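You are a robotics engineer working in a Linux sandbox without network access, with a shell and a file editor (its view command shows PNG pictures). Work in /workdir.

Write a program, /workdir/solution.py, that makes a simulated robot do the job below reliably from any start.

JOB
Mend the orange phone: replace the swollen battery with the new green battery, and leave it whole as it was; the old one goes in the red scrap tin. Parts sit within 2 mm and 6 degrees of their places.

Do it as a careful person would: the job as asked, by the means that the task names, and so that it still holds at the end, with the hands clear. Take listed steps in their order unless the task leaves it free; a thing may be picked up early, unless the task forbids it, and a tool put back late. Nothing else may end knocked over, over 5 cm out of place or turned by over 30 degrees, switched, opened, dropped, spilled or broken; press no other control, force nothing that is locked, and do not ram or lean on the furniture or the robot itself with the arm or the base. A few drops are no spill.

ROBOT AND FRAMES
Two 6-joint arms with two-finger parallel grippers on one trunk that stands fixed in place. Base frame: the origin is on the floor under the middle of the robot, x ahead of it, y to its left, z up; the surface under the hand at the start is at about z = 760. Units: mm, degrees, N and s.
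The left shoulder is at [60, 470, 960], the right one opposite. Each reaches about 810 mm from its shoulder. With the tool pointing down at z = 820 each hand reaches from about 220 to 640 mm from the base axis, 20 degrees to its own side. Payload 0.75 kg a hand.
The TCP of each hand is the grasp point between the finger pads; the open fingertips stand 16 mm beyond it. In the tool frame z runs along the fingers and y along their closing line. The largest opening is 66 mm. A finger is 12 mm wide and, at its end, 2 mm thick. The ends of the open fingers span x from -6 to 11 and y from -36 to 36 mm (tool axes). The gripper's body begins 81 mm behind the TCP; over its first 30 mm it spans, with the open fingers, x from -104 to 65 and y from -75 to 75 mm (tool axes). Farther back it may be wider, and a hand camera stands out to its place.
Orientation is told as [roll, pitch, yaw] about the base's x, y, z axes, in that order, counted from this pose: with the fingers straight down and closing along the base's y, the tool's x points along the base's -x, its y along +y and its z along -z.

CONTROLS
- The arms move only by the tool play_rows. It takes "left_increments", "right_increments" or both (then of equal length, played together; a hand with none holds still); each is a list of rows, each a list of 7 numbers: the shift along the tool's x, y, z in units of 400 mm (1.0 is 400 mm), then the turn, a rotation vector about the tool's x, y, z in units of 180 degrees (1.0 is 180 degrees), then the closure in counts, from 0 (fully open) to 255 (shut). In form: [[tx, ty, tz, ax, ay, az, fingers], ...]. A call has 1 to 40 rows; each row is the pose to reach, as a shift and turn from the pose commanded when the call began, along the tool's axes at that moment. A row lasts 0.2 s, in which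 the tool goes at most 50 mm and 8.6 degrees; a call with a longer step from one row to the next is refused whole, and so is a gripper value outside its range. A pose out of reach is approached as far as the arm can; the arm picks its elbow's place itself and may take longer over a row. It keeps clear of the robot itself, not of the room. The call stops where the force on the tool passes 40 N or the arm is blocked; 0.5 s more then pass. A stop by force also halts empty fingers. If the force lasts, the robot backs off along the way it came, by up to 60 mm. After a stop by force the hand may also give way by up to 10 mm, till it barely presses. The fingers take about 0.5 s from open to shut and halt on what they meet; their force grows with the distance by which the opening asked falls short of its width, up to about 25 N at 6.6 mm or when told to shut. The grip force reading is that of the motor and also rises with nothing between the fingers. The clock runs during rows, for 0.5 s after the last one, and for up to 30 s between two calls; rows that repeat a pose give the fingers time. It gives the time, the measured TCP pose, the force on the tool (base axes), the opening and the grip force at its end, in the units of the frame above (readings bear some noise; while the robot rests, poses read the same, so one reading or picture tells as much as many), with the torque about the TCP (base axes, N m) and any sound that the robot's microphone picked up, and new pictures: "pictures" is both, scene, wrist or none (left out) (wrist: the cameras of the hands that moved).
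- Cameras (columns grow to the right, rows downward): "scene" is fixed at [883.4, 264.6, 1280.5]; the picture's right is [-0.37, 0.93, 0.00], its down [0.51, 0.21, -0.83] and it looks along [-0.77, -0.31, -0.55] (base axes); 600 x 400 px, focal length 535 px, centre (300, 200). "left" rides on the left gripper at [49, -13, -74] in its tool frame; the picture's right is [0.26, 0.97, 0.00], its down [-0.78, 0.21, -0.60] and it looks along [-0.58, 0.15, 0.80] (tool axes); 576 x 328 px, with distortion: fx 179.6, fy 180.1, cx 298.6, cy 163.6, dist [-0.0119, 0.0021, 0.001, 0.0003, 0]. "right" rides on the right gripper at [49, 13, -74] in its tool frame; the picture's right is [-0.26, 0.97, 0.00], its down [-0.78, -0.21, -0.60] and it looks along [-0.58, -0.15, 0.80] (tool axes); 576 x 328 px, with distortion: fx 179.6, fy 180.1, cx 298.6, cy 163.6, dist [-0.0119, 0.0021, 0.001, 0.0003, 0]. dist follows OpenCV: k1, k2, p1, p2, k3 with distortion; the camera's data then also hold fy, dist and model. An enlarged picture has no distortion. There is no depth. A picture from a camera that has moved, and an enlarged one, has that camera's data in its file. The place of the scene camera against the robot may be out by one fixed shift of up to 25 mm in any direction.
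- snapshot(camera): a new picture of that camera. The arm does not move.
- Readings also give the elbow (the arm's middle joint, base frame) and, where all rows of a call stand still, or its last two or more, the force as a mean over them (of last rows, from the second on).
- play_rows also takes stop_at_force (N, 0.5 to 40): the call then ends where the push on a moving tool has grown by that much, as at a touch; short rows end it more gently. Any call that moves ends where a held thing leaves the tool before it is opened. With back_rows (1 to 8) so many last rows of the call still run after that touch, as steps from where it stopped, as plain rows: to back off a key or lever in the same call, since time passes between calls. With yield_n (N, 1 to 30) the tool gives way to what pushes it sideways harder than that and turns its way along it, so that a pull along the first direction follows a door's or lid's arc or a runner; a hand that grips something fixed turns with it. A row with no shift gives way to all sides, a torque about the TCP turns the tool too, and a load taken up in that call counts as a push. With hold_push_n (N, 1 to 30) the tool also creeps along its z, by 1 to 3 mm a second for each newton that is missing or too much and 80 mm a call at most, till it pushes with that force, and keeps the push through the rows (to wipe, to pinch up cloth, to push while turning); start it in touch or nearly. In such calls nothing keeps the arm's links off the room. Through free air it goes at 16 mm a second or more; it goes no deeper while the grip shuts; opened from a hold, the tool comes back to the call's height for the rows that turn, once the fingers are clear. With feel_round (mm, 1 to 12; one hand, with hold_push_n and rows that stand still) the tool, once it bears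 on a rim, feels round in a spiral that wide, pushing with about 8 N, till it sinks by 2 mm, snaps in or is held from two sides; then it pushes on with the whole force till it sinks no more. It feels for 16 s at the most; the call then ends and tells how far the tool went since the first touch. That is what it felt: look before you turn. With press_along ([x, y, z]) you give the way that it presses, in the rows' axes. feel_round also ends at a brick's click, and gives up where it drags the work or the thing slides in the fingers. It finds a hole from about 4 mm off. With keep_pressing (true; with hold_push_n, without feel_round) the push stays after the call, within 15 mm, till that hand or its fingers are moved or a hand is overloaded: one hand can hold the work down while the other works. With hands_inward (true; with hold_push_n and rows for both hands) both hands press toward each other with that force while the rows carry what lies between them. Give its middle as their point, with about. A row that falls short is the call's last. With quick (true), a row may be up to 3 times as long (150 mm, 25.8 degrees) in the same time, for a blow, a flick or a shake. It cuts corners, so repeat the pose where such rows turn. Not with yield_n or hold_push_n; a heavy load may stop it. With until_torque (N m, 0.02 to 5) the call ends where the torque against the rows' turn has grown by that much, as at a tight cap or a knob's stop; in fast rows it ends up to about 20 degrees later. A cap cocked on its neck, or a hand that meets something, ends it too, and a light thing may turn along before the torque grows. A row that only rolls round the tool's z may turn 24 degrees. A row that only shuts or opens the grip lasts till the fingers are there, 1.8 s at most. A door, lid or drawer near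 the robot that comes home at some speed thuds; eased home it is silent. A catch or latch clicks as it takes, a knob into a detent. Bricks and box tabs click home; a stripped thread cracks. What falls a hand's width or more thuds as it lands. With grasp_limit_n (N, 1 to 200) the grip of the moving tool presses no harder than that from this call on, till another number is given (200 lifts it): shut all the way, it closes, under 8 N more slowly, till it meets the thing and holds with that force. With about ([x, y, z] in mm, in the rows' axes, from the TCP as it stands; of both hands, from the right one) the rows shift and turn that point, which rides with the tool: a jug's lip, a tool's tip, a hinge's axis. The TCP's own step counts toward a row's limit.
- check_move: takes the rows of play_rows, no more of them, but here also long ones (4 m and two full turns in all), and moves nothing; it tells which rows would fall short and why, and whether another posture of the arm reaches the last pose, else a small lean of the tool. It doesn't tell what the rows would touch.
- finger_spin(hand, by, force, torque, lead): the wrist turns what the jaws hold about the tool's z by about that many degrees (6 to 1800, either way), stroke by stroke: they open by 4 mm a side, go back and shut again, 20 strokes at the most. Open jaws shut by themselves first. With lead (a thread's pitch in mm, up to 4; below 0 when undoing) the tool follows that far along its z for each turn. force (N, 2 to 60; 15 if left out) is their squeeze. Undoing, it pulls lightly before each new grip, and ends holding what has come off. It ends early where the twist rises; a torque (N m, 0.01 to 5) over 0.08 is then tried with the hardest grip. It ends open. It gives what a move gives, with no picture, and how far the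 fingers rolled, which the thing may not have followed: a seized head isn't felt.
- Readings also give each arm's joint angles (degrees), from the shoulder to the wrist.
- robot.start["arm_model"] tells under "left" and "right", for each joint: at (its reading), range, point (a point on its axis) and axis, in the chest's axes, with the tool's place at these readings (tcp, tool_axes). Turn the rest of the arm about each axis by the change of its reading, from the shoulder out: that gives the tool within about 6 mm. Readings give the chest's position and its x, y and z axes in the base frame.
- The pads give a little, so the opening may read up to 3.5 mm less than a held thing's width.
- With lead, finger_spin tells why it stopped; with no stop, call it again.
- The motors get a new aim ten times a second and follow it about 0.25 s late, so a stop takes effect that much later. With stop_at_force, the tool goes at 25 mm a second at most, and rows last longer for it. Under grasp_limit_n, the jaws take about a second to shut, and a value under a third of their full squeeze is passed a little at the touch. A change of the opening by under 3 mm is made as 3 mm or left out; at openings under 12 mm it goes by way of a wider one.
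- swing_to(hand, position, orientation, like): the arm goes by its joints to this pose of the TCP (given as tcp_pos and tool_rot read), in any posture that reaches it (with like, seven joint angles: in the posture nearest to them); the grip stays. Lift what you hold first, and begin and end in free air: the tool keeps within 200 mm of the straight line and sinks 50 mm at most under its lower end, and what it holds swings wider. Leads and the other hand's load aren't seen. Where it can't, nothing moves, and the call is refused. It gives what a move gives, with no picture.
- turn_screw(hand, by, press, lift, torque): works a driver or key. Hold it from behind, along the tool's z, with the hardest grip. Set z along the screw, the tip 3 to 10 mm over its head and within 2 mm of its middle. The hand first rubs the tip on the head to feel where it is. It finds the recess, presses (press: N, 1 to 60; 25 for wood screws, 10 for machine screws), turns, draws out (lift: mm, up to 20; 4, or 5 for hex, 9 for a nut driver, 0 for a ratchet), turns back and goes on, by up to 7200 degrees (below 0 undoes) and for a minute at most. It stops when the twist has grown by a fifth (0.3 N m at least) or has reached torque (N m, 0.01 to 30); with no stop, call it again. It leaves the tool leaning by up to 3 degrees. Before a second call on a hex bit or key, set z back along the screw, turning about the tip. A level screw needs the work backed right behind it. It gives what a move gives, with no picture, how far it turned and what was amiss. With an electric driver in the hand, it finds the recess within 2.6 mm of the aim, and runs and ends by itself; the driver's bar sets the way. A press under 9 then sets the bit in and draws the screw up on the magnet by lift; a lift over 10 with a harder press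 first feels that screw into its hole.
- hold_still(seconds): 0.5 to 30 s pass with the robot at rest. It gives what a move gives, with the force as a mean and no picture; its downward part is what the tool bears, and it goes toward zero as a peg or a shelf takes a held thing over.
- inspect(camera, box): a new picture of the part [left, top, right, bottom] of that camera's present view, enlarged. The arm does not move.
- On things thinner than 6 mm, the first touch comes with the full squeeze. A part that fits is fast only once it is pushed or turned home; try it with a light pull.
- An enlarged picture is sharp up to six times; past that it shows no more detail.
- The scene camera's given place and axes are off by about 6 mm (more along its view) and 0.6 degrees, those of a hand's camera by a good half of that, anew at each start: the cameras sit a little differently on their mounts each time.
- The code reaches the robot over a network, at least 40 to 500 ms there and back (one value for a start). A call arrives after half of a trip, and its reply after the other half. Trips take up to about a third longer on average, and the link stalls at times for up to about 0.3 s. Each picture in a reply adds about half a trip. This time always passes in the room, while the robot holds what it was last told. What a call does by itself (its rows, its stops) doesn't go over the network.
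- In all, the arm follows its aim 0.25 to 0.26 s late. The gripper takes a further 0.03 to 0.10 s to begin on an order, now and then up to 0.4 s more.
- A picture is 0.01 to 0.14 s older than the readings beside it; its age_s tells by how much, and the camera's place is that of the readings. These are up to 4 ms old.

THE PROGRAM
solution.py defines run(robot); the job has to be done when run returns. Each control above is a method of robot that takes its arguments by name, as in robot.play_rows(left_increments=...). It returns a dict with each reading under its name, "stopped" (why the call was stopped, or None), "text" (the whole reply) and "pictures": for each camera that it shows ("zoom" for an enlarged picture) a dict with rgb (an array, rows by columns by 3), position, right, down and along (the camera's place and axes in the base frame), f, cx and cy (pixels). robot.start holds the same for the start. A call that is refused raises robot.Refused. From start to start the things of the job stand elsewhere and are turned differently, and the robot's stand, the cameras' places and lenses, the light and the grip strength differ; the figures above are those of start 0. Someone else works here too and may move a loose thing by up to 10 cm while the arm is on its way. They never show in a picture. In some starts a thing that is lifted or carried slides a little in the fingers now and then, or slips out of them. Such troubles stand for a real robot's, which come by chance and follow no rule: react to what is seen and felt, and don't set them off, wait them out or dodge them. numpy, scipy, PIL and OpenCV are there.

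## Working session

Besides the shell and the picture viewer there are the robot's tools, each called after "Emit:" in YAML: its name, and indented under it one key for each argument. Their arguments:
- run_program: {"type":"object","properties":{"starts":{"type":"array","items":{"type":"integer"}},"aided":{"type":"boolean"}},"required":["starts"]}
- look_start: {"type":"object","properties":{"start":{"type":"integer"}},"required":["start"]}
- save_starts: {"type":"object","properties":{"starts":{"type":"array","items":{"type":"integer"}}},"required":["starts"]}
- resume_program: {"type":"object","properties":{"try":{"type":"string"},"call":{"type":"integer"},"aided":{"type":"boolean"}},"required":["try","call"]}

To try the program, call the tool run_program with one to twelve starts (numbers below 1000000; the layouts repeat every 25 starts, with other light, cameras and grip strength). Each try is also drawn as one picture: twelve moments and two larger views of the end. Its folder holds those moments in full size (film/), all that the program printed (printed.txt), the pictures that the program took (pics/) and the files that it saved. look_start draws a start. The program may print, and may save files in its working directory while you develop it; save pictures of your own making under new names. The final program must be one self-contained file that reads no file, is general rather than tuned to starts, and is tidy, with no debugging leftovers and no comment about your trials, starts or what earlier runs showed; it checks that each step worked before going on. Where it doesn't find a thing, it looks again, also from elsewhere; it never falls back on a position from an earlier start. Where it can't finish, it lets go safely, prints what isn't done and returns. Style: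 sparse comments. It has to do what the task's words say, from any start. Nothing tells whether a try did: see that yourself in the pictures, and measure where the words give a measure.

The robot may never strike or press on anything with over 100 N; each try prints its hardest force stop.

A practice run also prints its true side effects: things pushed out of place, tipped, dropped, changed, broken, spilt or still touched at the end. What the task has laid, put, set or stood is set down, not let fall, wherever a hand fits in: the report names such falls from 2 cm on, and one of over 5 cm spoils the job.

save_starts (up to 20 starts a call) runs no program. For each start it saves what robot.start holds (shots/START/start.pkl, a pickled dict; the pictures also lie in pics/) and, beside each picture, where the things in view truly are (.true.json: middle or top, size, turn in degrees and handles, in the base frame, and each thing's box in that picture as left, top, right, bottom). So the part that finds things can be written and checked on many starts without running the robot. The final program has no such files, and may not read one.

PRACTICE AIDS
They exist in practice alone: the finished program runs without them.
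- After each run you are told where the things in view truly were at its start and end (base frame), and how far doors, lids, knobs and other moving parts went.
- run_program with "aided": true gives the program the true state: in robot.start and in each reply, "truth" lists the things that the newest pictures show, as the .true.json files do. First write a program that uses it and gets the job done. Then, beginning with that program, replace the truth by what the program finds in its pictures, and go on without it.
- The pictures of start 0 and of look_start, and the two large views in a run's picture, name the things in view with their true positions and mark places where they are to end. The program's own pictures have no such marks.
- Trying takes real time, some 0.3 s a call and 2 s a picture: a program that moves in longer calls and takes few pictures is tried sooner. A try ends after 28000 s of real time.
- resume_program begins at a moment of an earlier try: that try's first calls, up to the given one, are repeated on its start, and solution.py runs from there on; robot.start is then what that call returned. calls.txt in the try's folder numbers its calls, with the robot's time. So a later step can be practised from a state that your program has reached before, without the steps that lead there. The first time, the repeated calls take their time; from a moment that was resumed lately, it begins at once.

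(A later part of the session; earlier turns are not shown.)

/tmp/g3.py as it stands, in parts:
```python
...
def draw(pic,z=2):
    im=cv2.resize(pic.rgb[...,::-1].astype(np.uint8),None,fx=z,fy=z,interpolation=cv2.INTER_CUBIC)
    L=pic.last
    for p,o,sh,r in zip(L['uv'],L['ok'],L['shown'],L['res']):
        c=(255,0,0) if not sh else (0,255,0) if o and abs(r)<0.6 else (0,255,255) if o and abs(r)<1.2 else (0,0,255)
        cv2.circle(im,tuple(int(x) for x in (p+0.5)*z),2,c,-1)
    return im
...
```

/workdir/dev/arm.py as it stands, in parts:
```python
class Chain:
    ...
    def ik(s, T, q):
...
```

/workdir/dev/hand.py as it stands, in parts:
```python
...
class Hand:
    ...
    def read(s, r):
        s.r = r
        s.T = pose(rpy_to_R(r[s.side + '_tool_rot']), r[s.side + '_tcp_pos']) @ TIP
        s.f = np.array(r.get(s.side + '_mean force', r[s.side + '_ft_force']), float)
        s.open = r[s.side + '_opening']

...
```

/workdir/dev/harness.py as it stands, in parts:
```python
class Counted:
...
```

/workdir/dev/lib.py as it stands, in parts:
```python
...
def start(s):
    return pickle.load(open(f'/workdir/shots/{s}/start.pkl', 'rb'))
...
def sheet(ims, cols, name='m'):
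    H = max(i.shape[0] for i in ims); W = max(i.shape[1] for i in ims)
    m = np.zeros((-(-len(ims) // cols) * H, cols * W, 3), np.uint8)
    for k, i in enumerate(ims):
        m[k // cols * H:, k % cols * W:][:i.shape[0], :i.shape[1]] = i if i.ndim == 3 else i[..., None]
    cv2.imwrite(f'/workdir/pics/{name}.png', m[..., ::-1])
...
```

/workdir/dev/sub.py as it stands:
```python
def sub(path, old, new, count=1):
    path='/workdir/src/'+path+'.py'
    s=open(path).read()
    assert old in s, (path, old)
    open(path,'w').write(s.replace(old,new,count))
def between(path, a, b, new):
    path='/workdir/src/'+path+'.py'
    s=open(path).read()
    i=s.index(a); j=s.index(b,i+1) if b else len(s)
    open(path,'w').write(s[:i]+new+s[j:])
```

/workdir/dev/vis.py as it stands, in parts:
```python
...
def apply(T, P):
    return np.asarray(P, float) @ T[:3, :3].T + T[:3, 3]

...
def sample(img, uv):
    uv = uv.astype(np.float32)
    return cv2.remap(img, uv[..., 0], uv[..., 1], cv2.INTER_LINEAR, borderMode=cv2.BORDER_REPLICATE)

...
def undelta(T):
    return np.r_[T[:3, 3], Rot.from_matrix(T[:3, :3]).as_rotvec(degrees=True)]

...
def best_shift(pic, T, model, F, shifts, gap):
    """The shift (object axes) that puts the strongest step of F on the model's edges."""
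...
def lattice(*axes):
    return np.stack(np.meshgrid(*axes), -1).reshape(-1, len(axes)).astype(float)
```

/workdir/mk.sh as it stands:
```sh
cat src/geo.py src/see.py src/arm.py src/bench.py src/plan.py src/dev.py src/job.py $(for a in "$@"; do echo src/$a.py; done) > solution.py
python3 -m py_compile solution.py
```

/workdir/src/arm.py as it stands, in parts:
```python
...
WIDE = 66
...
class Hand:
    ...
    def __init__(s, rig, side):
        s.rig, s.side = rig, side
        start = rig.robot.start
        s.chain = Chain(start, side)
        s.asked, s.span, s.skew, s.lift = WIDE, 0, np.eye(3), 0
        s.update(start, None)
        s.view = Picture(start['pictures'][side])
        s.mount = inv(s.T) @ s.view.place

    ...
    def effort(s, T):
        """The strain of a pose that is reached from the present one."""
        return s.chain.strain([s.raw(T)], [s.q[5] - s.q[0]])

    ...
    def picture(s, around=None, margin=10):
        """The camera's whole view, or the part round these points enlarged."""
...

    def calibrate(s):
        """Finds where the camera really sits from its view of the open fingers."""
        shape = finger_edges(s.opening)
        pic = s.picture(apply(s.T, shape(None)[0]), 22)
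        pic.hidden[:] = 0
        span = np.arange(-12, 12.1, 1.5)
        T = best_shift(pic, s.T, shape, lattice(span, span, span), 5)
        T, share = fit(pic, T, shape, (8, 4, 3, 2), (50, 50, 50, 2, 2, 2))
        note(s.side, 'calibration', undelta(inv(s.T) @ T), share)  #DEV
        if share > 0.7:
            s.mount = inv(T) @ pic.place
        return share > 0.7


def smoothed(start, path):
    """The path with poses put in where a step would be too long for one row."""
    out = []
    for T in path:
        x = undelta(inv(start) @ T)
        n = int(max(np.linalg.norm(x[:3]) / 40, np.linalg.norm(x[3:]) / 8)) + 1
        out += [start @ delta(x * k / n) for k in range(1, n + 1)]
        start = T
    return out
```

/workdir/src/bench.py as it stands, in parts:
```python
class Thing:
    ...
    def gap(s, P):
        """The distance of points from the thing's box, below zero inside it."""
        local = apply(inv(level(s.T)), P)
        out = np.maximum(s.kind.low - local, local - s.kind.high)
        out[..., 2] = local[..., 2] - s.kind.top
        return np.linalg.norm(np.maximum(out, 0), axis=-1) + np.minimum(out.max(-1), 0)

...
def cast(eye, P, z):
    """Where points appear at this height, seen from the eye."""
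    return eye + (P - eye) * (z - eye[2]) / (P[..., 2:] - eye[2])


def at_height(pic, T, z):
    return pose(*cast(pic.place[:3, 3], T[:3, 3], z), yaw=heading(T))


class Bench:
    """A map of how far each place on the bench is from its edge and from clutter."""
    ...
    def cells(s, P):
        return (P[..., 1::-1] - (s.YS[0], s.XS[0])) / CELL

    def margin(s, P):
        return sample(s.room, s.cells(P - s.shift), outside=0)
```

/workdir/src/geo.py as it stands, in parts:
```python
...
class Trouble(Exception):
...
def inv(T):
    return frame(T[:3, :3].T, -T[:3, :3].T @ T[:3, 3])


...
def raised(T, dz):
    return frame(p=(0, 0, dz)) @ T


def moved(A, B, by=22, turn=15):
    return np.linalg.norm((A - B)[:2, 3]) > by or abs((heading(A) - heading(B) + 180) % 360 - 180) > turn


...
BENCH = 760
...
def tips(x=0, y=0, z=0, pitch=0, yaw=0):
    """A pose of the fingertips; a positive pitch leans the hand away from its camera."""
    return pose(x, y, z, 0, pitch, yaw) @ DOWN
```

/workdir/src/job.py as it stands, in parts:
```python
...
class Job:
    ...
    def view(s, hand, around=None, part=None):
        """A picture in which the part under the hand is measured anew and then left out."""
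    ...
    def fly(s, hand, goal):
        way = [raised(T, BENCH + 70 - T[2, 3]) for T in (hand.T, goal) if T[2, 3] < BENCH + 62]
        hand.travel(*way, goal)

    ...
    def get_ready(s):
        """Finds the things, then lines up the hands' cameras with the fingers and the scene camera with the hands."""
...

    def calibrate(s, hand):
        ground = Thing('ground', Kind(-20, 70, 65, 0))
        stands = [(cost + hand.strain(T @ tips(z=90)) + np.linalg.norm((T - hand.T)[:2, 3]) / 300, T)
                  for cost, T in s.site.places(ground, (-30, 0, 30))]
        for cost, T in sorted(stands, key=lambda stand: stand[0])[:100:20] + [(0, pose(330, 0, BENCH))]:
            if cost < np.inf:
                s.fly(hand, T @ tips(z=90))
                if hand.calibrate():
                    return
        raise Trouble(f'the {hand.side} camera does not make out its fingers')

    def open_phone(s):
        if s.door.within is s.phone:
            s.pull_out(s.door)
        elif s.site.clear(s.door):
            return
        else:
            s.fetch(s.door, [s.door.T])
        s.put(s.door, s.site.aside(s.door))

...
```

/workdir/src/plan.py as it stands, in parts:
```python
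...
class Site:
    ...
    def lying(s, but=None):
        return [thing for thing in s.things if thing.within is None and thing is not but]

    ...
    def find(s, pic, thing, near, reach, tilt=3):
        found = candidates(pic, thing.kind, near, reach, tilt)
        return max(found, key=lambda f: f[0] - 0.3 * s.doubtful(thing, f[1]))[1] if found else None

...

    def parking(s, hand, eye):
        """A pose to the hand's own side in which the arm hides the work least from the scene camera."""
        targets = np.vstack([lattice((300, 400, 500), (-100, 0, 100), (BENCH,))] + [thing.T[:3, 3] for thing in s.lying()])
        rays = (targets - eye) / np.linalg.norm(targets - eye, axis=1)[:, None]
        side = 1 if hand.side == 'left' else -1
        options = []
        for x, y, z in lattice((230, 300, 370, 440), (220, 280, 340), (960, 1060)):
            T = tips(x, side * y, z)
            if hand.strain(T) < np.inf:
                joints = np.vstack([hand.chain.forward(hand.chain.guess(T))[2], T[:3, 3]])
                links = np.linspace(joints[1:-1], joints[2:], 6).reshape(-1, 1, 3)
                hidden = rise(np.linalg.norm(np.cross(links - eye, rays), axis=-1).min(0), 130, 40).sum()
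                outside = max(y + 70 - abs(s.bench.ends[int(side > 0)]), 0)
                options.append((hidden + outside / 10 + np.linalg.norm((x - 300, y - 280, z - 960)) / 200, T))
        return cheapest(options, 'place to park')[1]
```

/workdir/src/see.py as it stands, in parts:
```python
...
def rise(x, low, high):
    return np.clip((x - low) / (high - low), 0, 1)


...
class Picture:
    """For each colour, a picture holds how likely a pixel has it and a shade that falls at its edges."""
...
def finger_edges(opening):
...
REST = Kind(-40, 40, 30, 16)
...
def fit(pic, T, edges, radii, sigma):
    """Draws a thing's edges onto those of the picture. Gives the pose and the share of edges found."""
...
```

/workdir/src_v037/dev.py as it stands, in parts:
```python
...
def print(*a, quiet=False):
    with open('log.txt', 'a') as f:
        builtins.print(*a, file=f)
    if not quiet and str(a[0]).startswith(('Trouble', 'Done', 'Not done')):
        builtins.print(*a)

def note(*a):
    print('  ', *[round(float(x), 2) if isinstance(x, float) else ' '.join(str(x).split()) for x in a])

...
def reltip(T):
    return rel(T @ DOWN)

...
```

```bash
cd /workdir && cat dev/sub.py src/x9.py src/x8.py; grep -h calibration runs/07[0-5]*/log.txt | awk '{print}' | sed 's/\[ */[/' | sort -k9 | head -60
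```

```text
def sub(path, old, new, count=1):
    path='/workdir/src/'+path+'.py'
    s=open(path).read()
    assert old in s, (path, old)
    open(path,'w').write(s.replace(old,new,count))
def between(path, a, b, new):
    path='/workdir/src/'+path+'.py'
    s=open(path).read()
    i=s.index(a); j=s.index(b,i+1) if b else len(s)
    open(path,'w').write(s[:i]+new+s[j:])


def run(robot):
    robot = Counted(robot)
    job = Job(robot)
    for name, step in [('find the things', job.get_ready), ('take off the door', job.open_phone)]:
        begin(job, name)
        if not job.attempt(step):
            print('Not done')
            return
    job.park(job.visit(job.phone))
    robot.show()
    print('Done.')


_play = Rig.play
_rng = np.random.default_rng()
_drops = {}
_job = []
_init = Job.__init__
def _keep(s, robot):
    _init(s, robot)
    _job.append(s)
Job.__init__ = _keep
def _dropping(s, paths, hold=0):
    job = _job[-1]
    for h, p in paths.items():
        thing = job.site.held(h)
        if thing and h.holds() and len(p) > 2 and thing.T[2, 3] > BENCH + 22 and np.linalg.norm((p[-1] - p[0])[:2, 3]) > 25 and p[-1][2, 3] > BENCH + 22:
            key = (thing.name, job.old.within is job.tin)
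            if _drops.get(key, 0) < (1 if thing is job.phone else 2) and _rng.random() < (0.3 if thing is job.phone else 0.7):
                def hemmed(T):
                    A = T @ thing.place
                    sole = apply(level(A), thing.kind.sole) * (1, 1, 0) + (0, 0, BENCH)
                    return min(o.gap(sole).min() for o in job.site.lying()) < 6
                ks = [k for k in range(len(p)) if hemmed(p[k])] or list(range(len(p)))
                k = ks[_rng.integers(len(ks))]
                _drops[key] = _drops.get(key, 0) + 1
                _play(s, {h: p[:k + 1]}, 2)
                h.asked = min(h.opening + 8, WIDE)
                _play(s, {h: [h.command]}, 4)
                h.jaws(0)
                s.call('snapshot', camera='scene')
                print('DROPPED', thing.name)
                raise Trouble('injected drop of the ' + thing.name)
    return _play(s, paths, hold)
Rig.play = _dropping
   left calibration [-3.8 -6.9 8.4 -0.1 -0. -0.4] 0.51
   left calibration [-3.9 -7. 8.9 -0.1 -0.1 -0.5] 0.52
   left calibration [-1. -5.1 5.3 0.2 0.1 -0.2] 0.59
   left calibration [-0.8 -2. 4.5 0.2 -0.2 -0.6] 0.67
   right calibration [-1.7 -0. 1.4 -0.3 0.3 0.4] 0.94
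   left calibration [1.5 -3.5 -4.8 0. 0.1 -0.1] 0.97
   left calibration [6. 0.7 -6.8 0. 0.3 -0.2] 0.97
   left calibration [-0. -1.3 1.4 -0.3 0.3 0.1] 1.0
   left calibration [-0.1 -2.8 -0.2 -0.4 -0.1 0.1] 1.0
   left calibration [-0.9 -4.2 -0.3 -0.2 -0. -0.2] 1.0
   left calibration [-1.3 1.1 0.3 -0.3 -0.2 0.1] 1.0
   left calibration [-2.5 -4.1 -0.6 0.2 0. -0.3] 1.0
   left calibration [-3.1 -0.7 0.4 0. -0.1 -0.5] 1.0
   left calibration [0.6 0.9 5.4 -0.2 0.3 -0.1] 1.0
   left calibration [1.3 -3. 6.5 0.1 0.3 -0.1] 1.0
   left calibration [1.7 -3.1 -2. -0.2 -0.1 0.2] 1.0
   left calibration [2.1 0.1 1.1 -0.2 0. 0.1] 1.0
   left calibration [2.2 -2.3 -0.4 0. 0.1 0.2] 1.0
   left calibration [2.6 0.9 -4. -0.1 0.2 -0.2] 1.0
   left calibration [3.5 1.6 -5.1 -0. 0.1 0.2] 1.0
   left calibration [3.6 2.1 0.8 -0.4 -0.2 0.2] 1.0
   right calibration [-0. -0.4 -7.5 0.2 0.1 -0.2] 1.0
   right calibration [-1. 2.5 -3.3 0.1 0.4 -0.1] 1.0
   right calibration [-1.1 1.1 -0.3 0.2 0. 0.2] 1.0
   right calibration [-1.2 0.6 -2.2 0.2 0.4 -0.2] 1.0
   right calibration [-1.3 -2.3 -2.3 0.4 -0.2 0.2] 1.0
   right calibration [-2.6 -0.3 -2.5 0.2 -0. -0.1] 1.0
   right calibration [-4.3 0.9 3. 0.3 0.1 -0.4] 1.0
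   right calibration [-4.3 1.1 5.4 -0.1 0.2 0.3] 1.0
   right calibration [-4.3 3.6 -1.2 -0. 0.1 -0.2] 1.0
   right calibration [-6.2 1.3 -1.8 0. 0.1 0.1] 1.0
   right calibration [-8.2 3.4 4.9 0.1 0.2 -0.2] 1.0
   right calibration [0.8 0.5 -2.1 0.1 0.1 -0.1] 1.0
   right calibration [1.1 -2.1 -5.5 -0. -0. 0.1] 1.0
   right calibration [1.5 2.5 2.1 0.1 0.3 -0.1] 1.0
   right calibration [2.6 -1.1 -8. 0. 0.1 -0.1] 1.0
   right calibration [3.2 2.1 -3.8 -0.1 0.3 -0.1] 1.0
   right calibration [4.3 0.9 -3.6 0.4 0.2 -0.2] 1.0
   left calibration [-1.2 -0.1 1.6 0.1 -0.1 0. ] 0.93
   left calibration [1.9 -3. -5. 0.1 -0. -0. ] 0.94
   left calibration [1.3 1.3 0.4 -0.1 0.3 -0. ] 0.95
   left calibration [1.6 -2.3 -0.2 0. -0. 0. ] 0.95
   left calibration [-3.8 1.6 -2.6 -0.3 0.2 0. ] 1.0
   right calibration [-3.6 2.3 -5.4 -0.1 0. 0. ] 1.0
   right calibration [2.7 1.7 -1.2 0.2 0.2 0. ] 1.0
   right calibration [2.7 3.3 -9.5 -0.1 -0. 0. ] 1.0
```

```bash
cd /workdir && ls runs/076_start220 pics | head -30; cat runs/076_start220/printed.txt
```

```text
pics:
m.png
m1.png
m15.png
m2.png
m208.png
v0.png
v2.png
v3.png
v4.png
v_aro.png
v_arou.png
v_npm.png
v_tot.png

runs/076_start220:
calls.txt
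film.png
printed.txt
solution.py
Trouble: the left camera does not make out its fingers
Trouble: the left camera does not make out its fingers
Trouble: the left camera does not make out its fingers
Trouble: the fingers missed the door
Trouble: the fingers missed the door
Trouble: the fingers missed the door
Trouble: the fingers missed the swollen battery
Trouble: the fingers missed the swollen battery
Trouble: the fingers missed the swollen battery
Trouble: the fingers missed the swollen battery
Trouble: the fingers missed the swollen battery
Trouble: the fingers missed the swollen battery
Trouble: the fingers missed the swollen battery
Trouble: the fingers missed the swollen battery
Trouble: the fingers missed the swollen battery
Trouble: the fingers missed the swollen battery
Trouble: the fingers missed the swollen battery
Trouble: the fingers missed the door
Trouble: the fingers missed the door
Trouble: the fingers missed the door
Trouble: the fingers missed the door
Trouble: the fingers missed the door
Trouble: the fingers missed the door
Trouble: the fingers missed the door
Trouble: the fingers missed the door
Trouble: the fingers missed the door
Trouble: the fingers missed the door
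Trouble: the fingers missed the door
Trouble: the fingers missed the door
Not done: refit the door, put the phone back
```

```bash
cd /workdir && cat > /tmp/a.py <<'E'
exec(open('/workdir/dev/lib.py').read())
sheet([cv2.resize(start(n)['pictures']['scene']['rgb'], None, fx=0.6, fy=0.6, interpolation=cv2.INTER_AREA) for n in range(25)], 5)
E
python3 /tmp/a.py
```

```text
(no output)
```

View /workdir/pics/m.png

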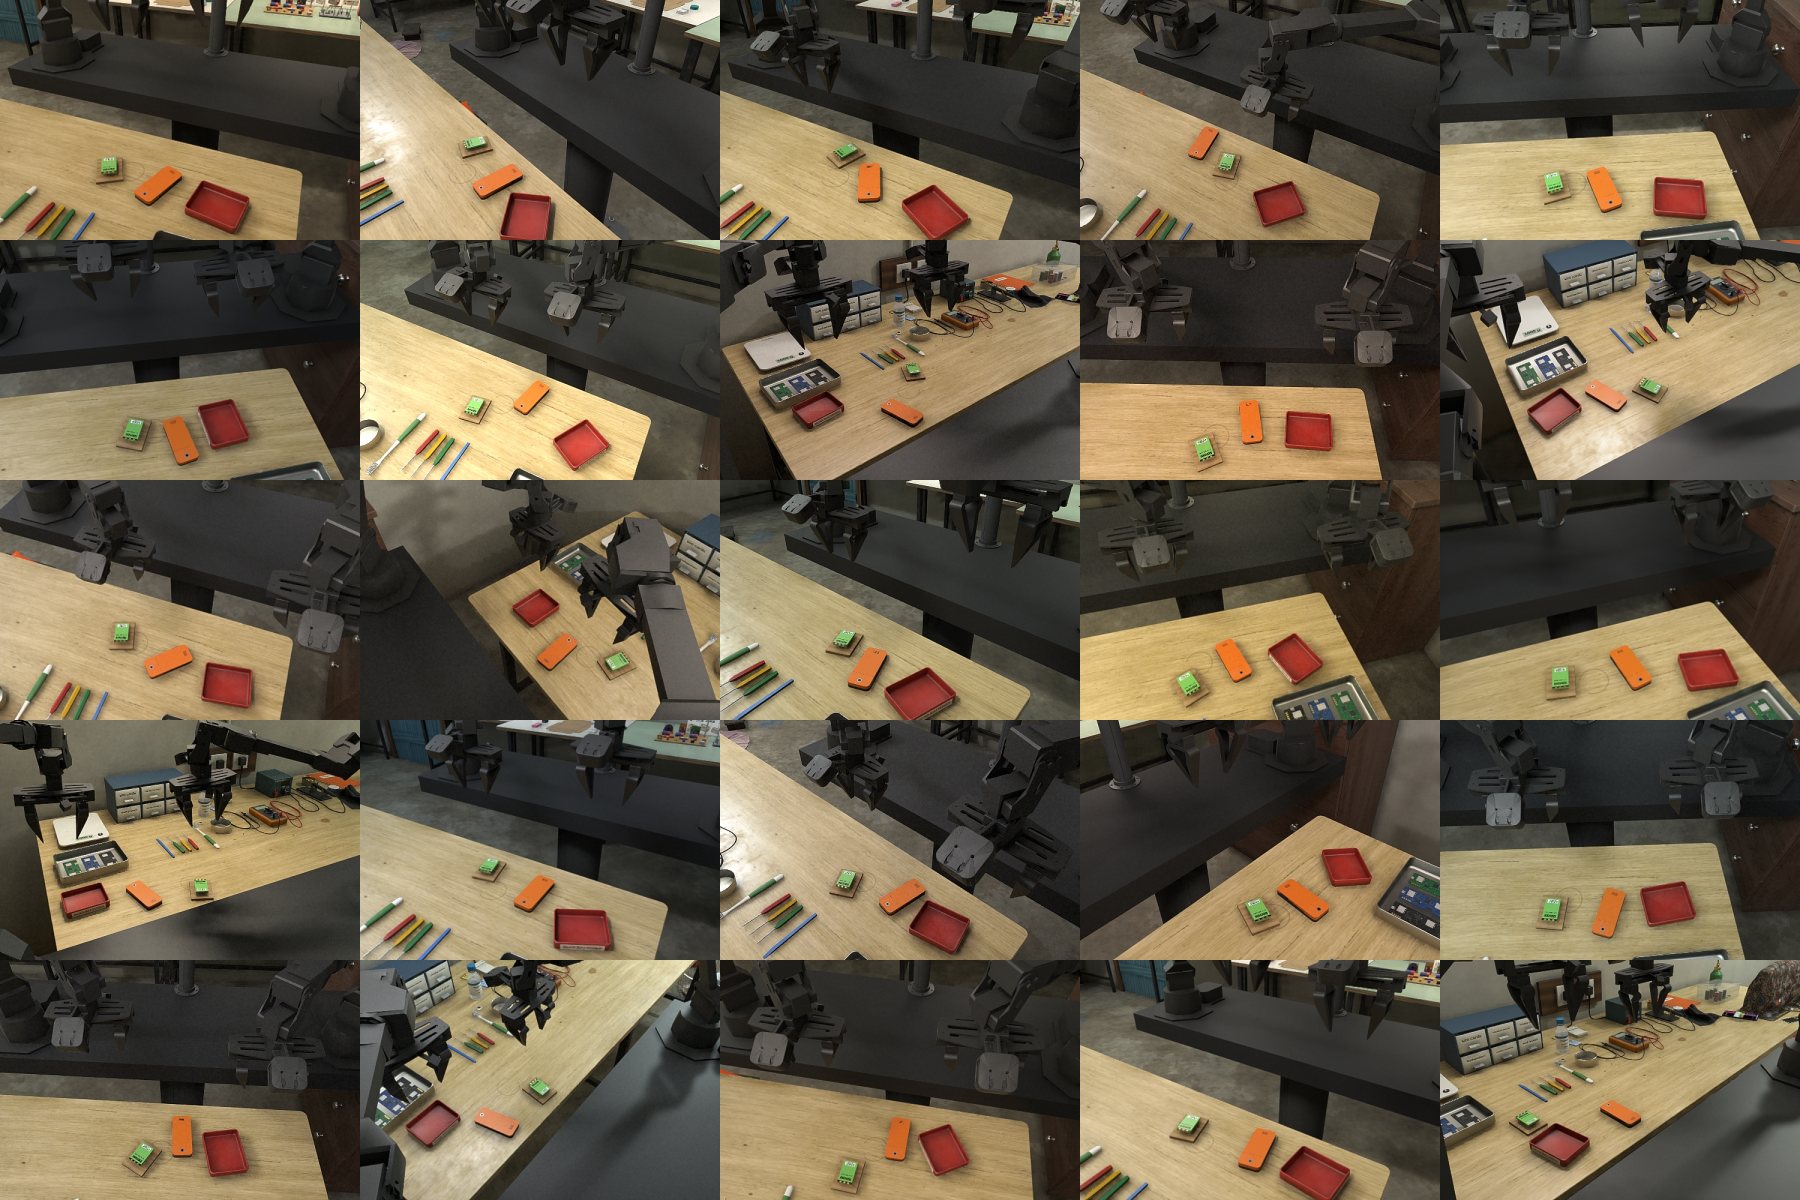

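```bash
cd /workdir && cat > /tmp/e.py <<'E'
exec(open('/workdir/dev/sub.py').read())
between('arm', "    def calibrate(s):", "\n\ndef smoothed", '''    def calibrate(s, earlier):
        """Finds where the camera really sits from its view of the open fingers, and gives the share of their edges found.

        The fingers are dark and stay put in the picture, so each pixel is taken from the lightest view so far.
        """
        shape = finger_edges(WIDE)
        s.mount = s.told_mount
        pic = s.picture(apply(s.T, shape(None)[0]), 22)
        earlier.append(pic.rgb)
        merged = Picture({**pic.data, 'rgb': np.max(earlier, axis=0)})
        merged.place, shape, span = pic.place, finger_edges(s.opening), np.arange(-13.5, 13.6, 1.5)
        T = best_shift(merged, s.T, shape, lattice(span, span, span), 5)
        T, share = fit(merged, T, shape, (8, 4, 3, 2), (50, 50, 50, 2, 2, 2))
        note(s.side, 'calibration', undelta(inv(s.T) @ T), share)  #DEV
        draw(merged, f'fit{s.rig.robot.n:03d}_fingers', 1)  #DEV
        s.mount = inv(T) @ pic.place
        return share
''')
sub('arm', "s.mount = inv(s.T) @ s.view.place", "s.mount = s.told_mount = inv(s.T) @ s.view.place")
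between('job', "    def calibrate(s, hand):", "    def open_phone", '''    def calibrate(s, hand):
        views, share = [], 0
        for T in s.site.backdrops(hand):
            s.fly(hand, T)
            share = hand.calibrate(views)
            if share > 0.97:
                break
        if share < 0.85:
            raise Trouble(f'the {hand.side} camera does not make out its fingers')

''')
sub('plan', "    def parking(s, hand, eye):", '''    def backdrops(s, hand):
        """A few poses, well apart, in which a hand's camera has bare bench behind the open fingers; the best first."""
        edges, options, chosen = finger_edges(WIDE)(None)[0][::5], [], []
        for x, y, yaw in lattice(range(280, 481, 20), range(-240, 241, 20), range(-60, 61, 30)):
            T = tips(x, y, BENCH + 80, yaw=yaw)
            P = cast((T @ hand.mount)[:3, 3], apply(T, edges), BENCH)
            room = np.min([s.bench.margin(P)] + [other.gap(P) for other in s.lying()], axis=0)
            options.append((10 * (rise(room, 50, 0) ** 2).mean() + hand.effort(T) + np.linalg.norm((T - hand.T)[:2, 3]) / 500, T))
        for cost, T in sorted(options, key=lambda option: option[0]):
            if cost < np.inf and len(chosen) < 5 and all(moved(T, other, 50, 180) for other in chosen):
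                chosen.append(T)
        return chosen

    def parking(s, hand, eye):''')
E
python3 /tmp/e.py; sed -n '/def calibrate/,/^def smoothed/p' src/arm.py
cat > /tmp/b.py <<'E'
import os,time
os.environ['SRC']='geo see arm bench plan dev job'
exec(open('/workdir/dev/lib.py').read())
import builtins
class R:
    Refused=Exception
for n in range(25):
    r=R(); r.start=start(n)
    s=Job(r); site=s.site
    for thing in (s.phone, s.new, s.tin):
        T = site.find(s.scene, thing, thing.T, 330)
        if T is not None:
            thing.T, thing.misses = at_height(s.scene, T, thing.T[2, 3]), 0
    site.rest.T = raised(s.new.T, -REST.top)
    site.bench = Bench(s.scene, site.lying())
    for hand in s.hands:
        hand.reading=site.parking(hand, s.scene.place[:3,3]); hand.q=hand.chain.ik(hand.reading)
        t=time.time(); B=site.backdrops(hand); t=time.time()-t
        out=[]
        for T in B[:3]:
            P = cast((T @ hand.mount)[:3, 3], apply(T, finger_edges(WIDE)(None)[0][::5]), BENCH)
            room = np.min([site.bench.margin(P)] + [o.gap(P) for o in site.lying()], axis=0)
            out.append(f'{reltip(T)[[0,1,5]].round()} room {room.min():.0f} e {hand.effort(T):.1f}')
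        builtins.print(n, hand.side[0], len(B), f'{t:.1f}s', ' | '.join(out))
E
python3 /tmp/b.py
```

```text
    def calibrate(s, earlier):
        """Finds where the camera really sits from its view of the open fingers, and gives the share of their edges found.

        The fingers are dark and stay put in the picture, so each pixel is taken from the lightest view so far.
        """
        shape = finger_edges(WIDE)
        s.mount = s.told_mount
        pic = s.picture(apply(s.T, shape(None)[0]), 22)
        earlier.append(pic.rgb)
        merged = Picture({**pic.data, 'rgb': np.max(earlier, axis=0)})
        merged.place, shape, span = pic.place, finger_edges(s.opening), np.arange(-13.5, 13.6, 1.5)
        T = best_shift(merged, s.T, shape, lattice(span, span, span), 5)
        T, share = fit(merged, T, shape, (8, 4, 3, 2), (50, 50, 50, 2, 2, 2))
        note(s.side, 'calibration', undelta(inv(s.T) @ T), share)  #DEV
        draw(merged, f'fit{s.rig.robot.n:03d}_fingers', 1)  #DEV
        s.mount = inv(T) @ pic.place
        return share


def smoothed(start, path):
0 l 5 0.3s [280. 180.   0.] room 40 e 0.0 | [320. 220. -30.] room 33 e 0.0 | [280.  40.   0.] room 44 e 0.0
0 r 5 0.3s [ 300. -240.    0.] room 56 e 0.0 | [ 360. -240.  -30.] room 54 e 0.0 | [ 280. -180.    0.] room 39 e 0.0
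1 l 5 0.3s [440.  40. -30.] room 28 e 0.1 | [320.  40.   0.] room 12 e 0.0 | [320. 160.   0.] room 12 e 0.0
1 r 5 0.3s [ 340. -240.    0.] room 49 e 0.0 | [ 400. -240.  -30.] room 62 e 0.0 | [ 420. -180.  -30.] room 54 e 0.0
2 l 5 0.2s [420.  80. -30.] room 44 e 0.0 | [360.  20. -30.] room 50 e 0.0 | [420.  20.   0.] room 50 e 0.2
2 r 5 0.2s [ 280. -240.    0.] room 50 e 0.0 | [ 340. -240.  -30.] room 39 e 0.0 | [ 300. -180.    0.] room 70 e 0.0
3 l 5 0.3s [320. 100.   0.] room 37 e 0.0 | [300. 200.   0.] room 19 e 0.0 | [400.   0.  60.] room 26 e 0.2
3 r 5 0.3s [ 420. -240.  -30.] room 53 e 0.0 | [ 420. -180.  -30.] room 51 e 0.0 | [ 480. -240.   30.] room 52 e 0.0
4 l 5 0.3s [300. 200.   0.] room 44 e 0.0 | [280. 140.   0.] room 44 e 0.0 | [300.  60. -30.] room 39 e 0.0
4 r 5 0.3s [ 300. -220.   30.] room 48 e 0.0 | [ 360. -240.   60.] room 51 e 0.0 | [ 340. -180.   60.] room 45 e 0.0
5 l 5 0.3s [340. 240. -60.] room 30 e 0.0 | [300. 200. -30.] room 28 e 0.0 | [280. 120.   0.] room 27 e 0.0
5 r 5 0.3s [ 300. -240.    0.] room 50 e 0.0 | [ 360. -220.  -30.] room 49 e 0.0 | [ 280. -180.    0.] room 40 e 0.0
6 l 5 0.3s [280. 180.   0.] room 42 e 0.0 | [400.  20.  60.] room 48 e 0.1 | [300. 120.  30.] room 29 e 0.0
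6 r 5 0.3s [ 300. -240.    0.] room 68 e 0.0 | [ 360. -240.  -30.] room 60 e 0.0 | [ 300. -180.    0.] room 54 e 0.0
7 l 5 0.2s [300. 180.   0.] room 52 e 0.0 | [360. 120.  30.] room 41 e 0.0 | [400.  80.  60.] room 40 e 0.1
7 r 5 0.2s [ 300. -240.    0.] room 72 e 0.0 | [ 360. -240.    0.] room 50 e 0.0 | [ 300. -180.    0.] room 66 e 0.0
8 l 5 0.2s [280.  20.   0.] room 28 e 0.0 | [280. 240. -30.] room 20 e 0.0 | [360.  40. -60.] room 22 e 0.0
8 r 5 0.2s [ 300. -240.    0.] room 47 e 0.0 | [ 360. -240.   30.] room 40 e 0.0 | [ 300. -180.    0.] room 63 e 0.0
9 l 5 0.2s [380.  20. -30.] room 55 e 0.0 | [460.  60. -60.] room 43 e 0.1 | [340. -20. -60.] room 40 e 0.1
9 r 5 0.2s [ 300. -240.    0.] room 109 e 0.0 | [ 360. -240.    0.] room 49 e 0.0 | [ 300. -180.    0.] room 98 e 0.0
10 l 5 0.2s [280. 220.   0.] room 30 e 0.0 | [280. 100.   0.] room 41 e 0.0 | [380. 100. -60.] room 36 e 0.0
10 r 5 0.2s [ 300. -240.    0.] room 63 e 0.0 | [ 360. -240.    0.] room 67 e 0.0 | [ 360. -180.  -30.] room 46 e 0.0
11 l 5 0.2s [420. 220.  60.] room 26 e 0.0 | [360.  20. -60.] room 34 e 0.0 | [280. 240. -30.] room 22 e 0.0
11 r 5 0.2s [ 340. -120.   30.] room 33 e 0.0 | [380.   0. -60.] room 22 e 0.1 | [280.  40.   0.] room 30 e 0.0
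12 l 5 0.2s [280. 180.   0.] room 22 e 0.0 | [280. -60.   0.] room 26 e 0.1 | [280.  80. -30.] room 21 e 0.0
12 r 5 0.2s [ 300. -240.    0.] room 82 e 0.0 | [ 360. -240.    0.] room 96 e 0.0 | [ 300. -180.    0.] room 48 e 0.0
13 l 5 0.2s [300. 220. -30.] room 39 e 0.0 | [280. 160.   0.] room 46 e 0.0 | [280.  20.   0.] room 45 e 0.0
13 r 5 0.2s [ 300. -200.   30.] room 38 e 0.0 | [ 340. -160.   30.] room 47 e 0.0 | [ 280. -140.    0.] room 60 e 0.0
14 l 5 0.2s [300. 220.   0.] room 42 e 0.0 | [320. 160.  30.] room 30 e 0.0 | [280.  40.   0.] room 41 e 0.0
14 r 5 0.2s [ 280. -220.    0.] room 28 e 0.0 | [280. -80.   0.] room 34 e 0.0 | [ 280. -140.   30.] room 28 e 0.0
15 l 5 0.2s [380.  40. -30.] room 47 e 0.0 | [440.  80. -60.] room 39 e 0.0 | [340.   0.   0.] room 42 e 0.0
15 r 5 0.2s [ 300. -240.    0.] room 82 e 0.0 | [ 360. -240.    0.] room 48 e 0.0 | [ 300. -180.    0.] room 81 e 0.0
16 l 5 0.2s [360. 220.   0.] room 42 e 0.0 | [360.  60.   0.] room 29 e 0.0 | [480.  80.  60.] room 29 e 0.1
16 r 5 0.2s [ 360. -240.    0.] room 47 e 0.0 | [ 420. -240.    0.] room 72 e 0.0 | [ 420. -180.  -30.] room 43 e 0.0
17 l 5 0.2s [360.  60. -60.] room 28 e 0.0 | [280. -40. -30.] room 25 e 0.0 | [440.  40.  30.] room 14 e 0.1
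17 r 5 0.2s [ 300. -240.    0.] room 92 e 0.0 | [ 360. -240.    0.] room 73 e 0.0 | [ 300. -180.   30.] room 59 e 0.0
18 l 5 0.2s [280. 220.   0.] room 41 e 0.0 | [300. 160.  30.] room 28 e 0.0 | [280. 100. -30.] room 25 e 0.0
18 r 5 0.2s [280. -60.  30.] room 27 e 0.0 | [380. -20. -60.] room 20 e 0.1 | [340. -60. -60.] room 10 e 0.1
19 l 5 0.2s [280. 180.   0.] room 35 e 0.0 | [280.  60.   0.] room 35 e 0.0 | [300. 240. -30.] room 23 e 0.0
19 r 5 0.2s [ 300. -240.   30.] room 44 e 0.0 | [ 360. -240.   60.] room 54 e 0.0 | [ 300. -180.   30.] room 47 e 0.0
20 l 5 0.2s [340. 220.  60.] room 32 e 0.0 | [280. 180. -30.] room 23 e 0.0 | [280. 240. -30.] room 11 e 0.0
20 r 5 0.2s [ 300. -240.    0.] room 88 e 0.0 | [ 360. -240.    0.] room 67 e 0.0 | [ 280. -180.    0.] room 52 e 0.0
21 l 5 0.2s [420.  60. -60.] room 38 e 0.0 | [320. 220. -30.] room 27 e 0.0 | [300.  60.   0.] room 35 e 0.0
21 r 5 0.2s [ 300. -240.    0.] room 62 e 0.0 | [ 360. -240.    0.] room 59 e 0.0 | [ 360. -180.  -30.] room 47 e 0.0
22 l 5 0.2s [320. 200.  60.] room 21 e 0.0 | [280. 240. -60.] room 15 e 0.0 | [320.   0. -60.] room 27 e 0.0
22 r 5 0.2s [ 300. -240.    0.] room 73 e 0.0 | [ 360. -240.    0.] room 54 e 0.0 | [ 300. -180.   30.] room 66 e 0.0
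23 l 5 0.2s [460.  80. -60.] room 25 e 0.0 | [420.  20. -60.] room 28 e 0.2 | [360.  60.   0.] room 20 e 0.0
23 r 5 0.2s [ 380. -240.    0.] room 60 e 0.0 | [ 420. -200.  -30.] room 49 e 0.0 | [ 460. -240.    0.] room 52 e 0.0
24 l 5 0.2s [440. 220.  60.] room 28 e 0.0 | [420. 120.   0.] room 30 e 0.0 | [280. -60.   0.] room 28 e 0.1
24 r 5 0.2s [ 300. -240.    0.] room 62 e 0.0 | [ 360. -240.    0.] room 91 e 0.0 | [ 340. -180.  -30.] room 53 e 0.0
```

```bash
cd /workdir && cat > /tmp/e.py <<'E'
exec(open('/workdir/dev/sub.py').read())
sub('bench', '''        return sample(s.room, s.cells(P - s.shift), outside=0)
''', '''        return sample(s.room, s.cells(P - s.shift), outside=0)

    def past_ends(s, T, radius):
        return max(T[1, 3] + radius - s.ends[1], s.ends[0] + radius - T[1, 3], 0)
''')
sub('plan', '''                outside = max(y + 70 - abs(s.bench.ends[int(side > 0)]), 0)
                options.append((hidden + outside / 10 + np''', '''                options.append((hidden + s.bench.past_ends(T, 70) / 10 + np''')
sub('plan', '''            options.append((10 * (rise(room, 50, 0) ** 2).mean() + hand.effort(T) + np.linalg.norm((T - hand.T)[:2, 3]) / 500, T))
''', '''            way = np.linalg.norm((T - hand.T)[:2, 3])
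            options.append((10 * (rise(room, 50, 0) ** 2).mean() + hand.effort(T) + s.bench.past_ends(T, 110) / 20 + way / 500, T))
''')
E
python3 /tmp/e.py
cat > src/x16.py <<'E'


def run(robot):
    robot = Counted(robot)
    job = Job(robot)
    def calibrate(hand):
        views = []
        for T in job.site.backdrops(hand)[:4]:
            job.fly(hand, T)
            note('stand', reltip(T))
            hand.calibrate([])
            hand.calibrate(views)
    job.calibrate = calibrate
    job.get_ready()
    print('Done.')
E
sh mk.sh x16; python3 /tmp/b.py | cut -c1-130 | grep ' l '
```

```text
0 l 5 0.2s [280. 180.   0.] room 40 e 0.0 | [280.  40.   0.] room 44 e 0.0 | [280. 120.   0.] room 26 e 0.0
1 l 5 0.3s [440.  40. -30.] room 28 e 0.1 | [320.  40.   0.] room 12 e 0.0 | [320. 160.   0.] room 12 e 0.0
2 l 5 0.3s [420.  80. -30.] room 44 e 0.0 | [360.  20. -30.] room 50 e 0.0 | [420.  20.   0.] room 50 e 0.2
3 l 5 0.2s [320. 100.   0.] room 37 e 0.0 | [300. 200.   0.] room 19 e 0.0 | [400.   0.  60.] room 26 e 0.2
4 l 5 0.3s [300. 200.   0.] room 44 e 0.0 | [280. 140.   0.] room 44 e 0.0 | [300.  60. -30.] room 39 e 0.0
5 l 5 0.2s [340. 220. -60.] room 30 e 0.0 | [280. 120.   0.] room 27 e 0.0 | [300. 180. -30.] room 28 e 0.0
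6 l 5 0.2s [280. 180.   0.] room 42 e 0.0 | [400.  20.  60.] room 48 e 0.1 | [300. 120.  30.] room 29 e 0.0
7 l 5 0.2s [300. 180.   0.] room 52 e 0.0 | [360. 120.  30.] room 41 e 0.0 | [400.  80.  60.] room 40 e 0.1
8 l 5 0.2s [280.  20.   0.] room 28 e 0.0 | [360.  40. -60.] room 22 e 0.0 | [280. 240. -30.] room 20 e 0.0
9 l 5 0.3s [380.  20. -30.] room 55 e 0.0 | [460.  60. -60.] room 43 e 0.1 | [340. -20. -60.] room 40 e 0.1
10 l 5 0.2s [280. 220.   0.] room 30 e 0.0 | [280. 100.   0.] room 41 e 0.0 | [380. 100. -60.] room 36 e 0.0
11 l 5 0.2s [420. 220.  60.] room 26 e 0.0 | [360.  20. -60.] room 34 e 0.0 | [280. 240. -30.] room 22 e 0.0
12 l 5 0.3s [280. 180.   0.] room 22 e 0.0 | [280. -60.   0.] room 26 e 0.1 | [280.  80. -30.] room 21 e 0.0
13 l 5 0.3s [300. 220. -30.] room 39 e 0.0 | [280. 160.   0.] room 46 e 0.0 | [280.  20.   0.] room 45 e 0.0
14 l 5 0.3s [300. 220.   0.] room 42 e 0.0 | [320. 160.  30.] room 30 e 0.0 | [280.  40.   0.] room 41 e 0.0
15 l 5 0.2s [380.  40. -30.] room 47 e 0.0 | [440.  80. -60.] room 39 e 0.0 | [340.   0.   0.] room 42 e 0.0
16 l 5 0.2s [360. 220.   0.] room 42 e 0.0 | [360.  60.   0.] room 29 e 0.0 | [480.  80.  60.] room 29 e 0.1
17 l 5 0.2s [360.  60. -60.] room 28 e 0.0 | [280. -40. -30.] room 25 e 0.0 | [440.  40.  30.] room 14 e 0.1
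18 l 5 0.3s [280. 220.   0.] room 41 e 0.0 | [300. 160.  30.] room 28 e 0.0 | [280. 100. -30.] room 25 e 0.0
19 l 5 0.3s [280. 180.   0.] room 35 e 0.0 | [280.  60.   0.] room 35 e 0.0 | [280.   0.   0.] room 39 e 0.0
20 l 5 0.3s [340. 220.  60.] room 32 e 0.0 | [280. 180. -30.] room 23 e 0.0 | [280. 240. -30.] room 11 e 0.0
21 l 5 0.3s [420.  60. -60.] room 38 e 0.0 | [320. 220. -30.] room 27 e 0.0 | [300.  60.   0.] room 35 e 0.0
22 l 5 0.3s [320. 200.  60.] room 21 e 0.0 | [320.   0. -60.] room 27 e 0.0 | [280. 240. -60.] room 15 e 0.0
23 l 5 0.2s [460.  80. -60.] room 25 e 0.0 | [420.  20. -60.] room 28 e 0.2 | [360.  60.   0.] room 20 e 0.0
24 l 5 0.3s [440. 220.  60.] room 28 e 0.0 | [420. 120.   0.] room 30 e 0.0 | [280. -60.   0.] room 28 e 0.1
```

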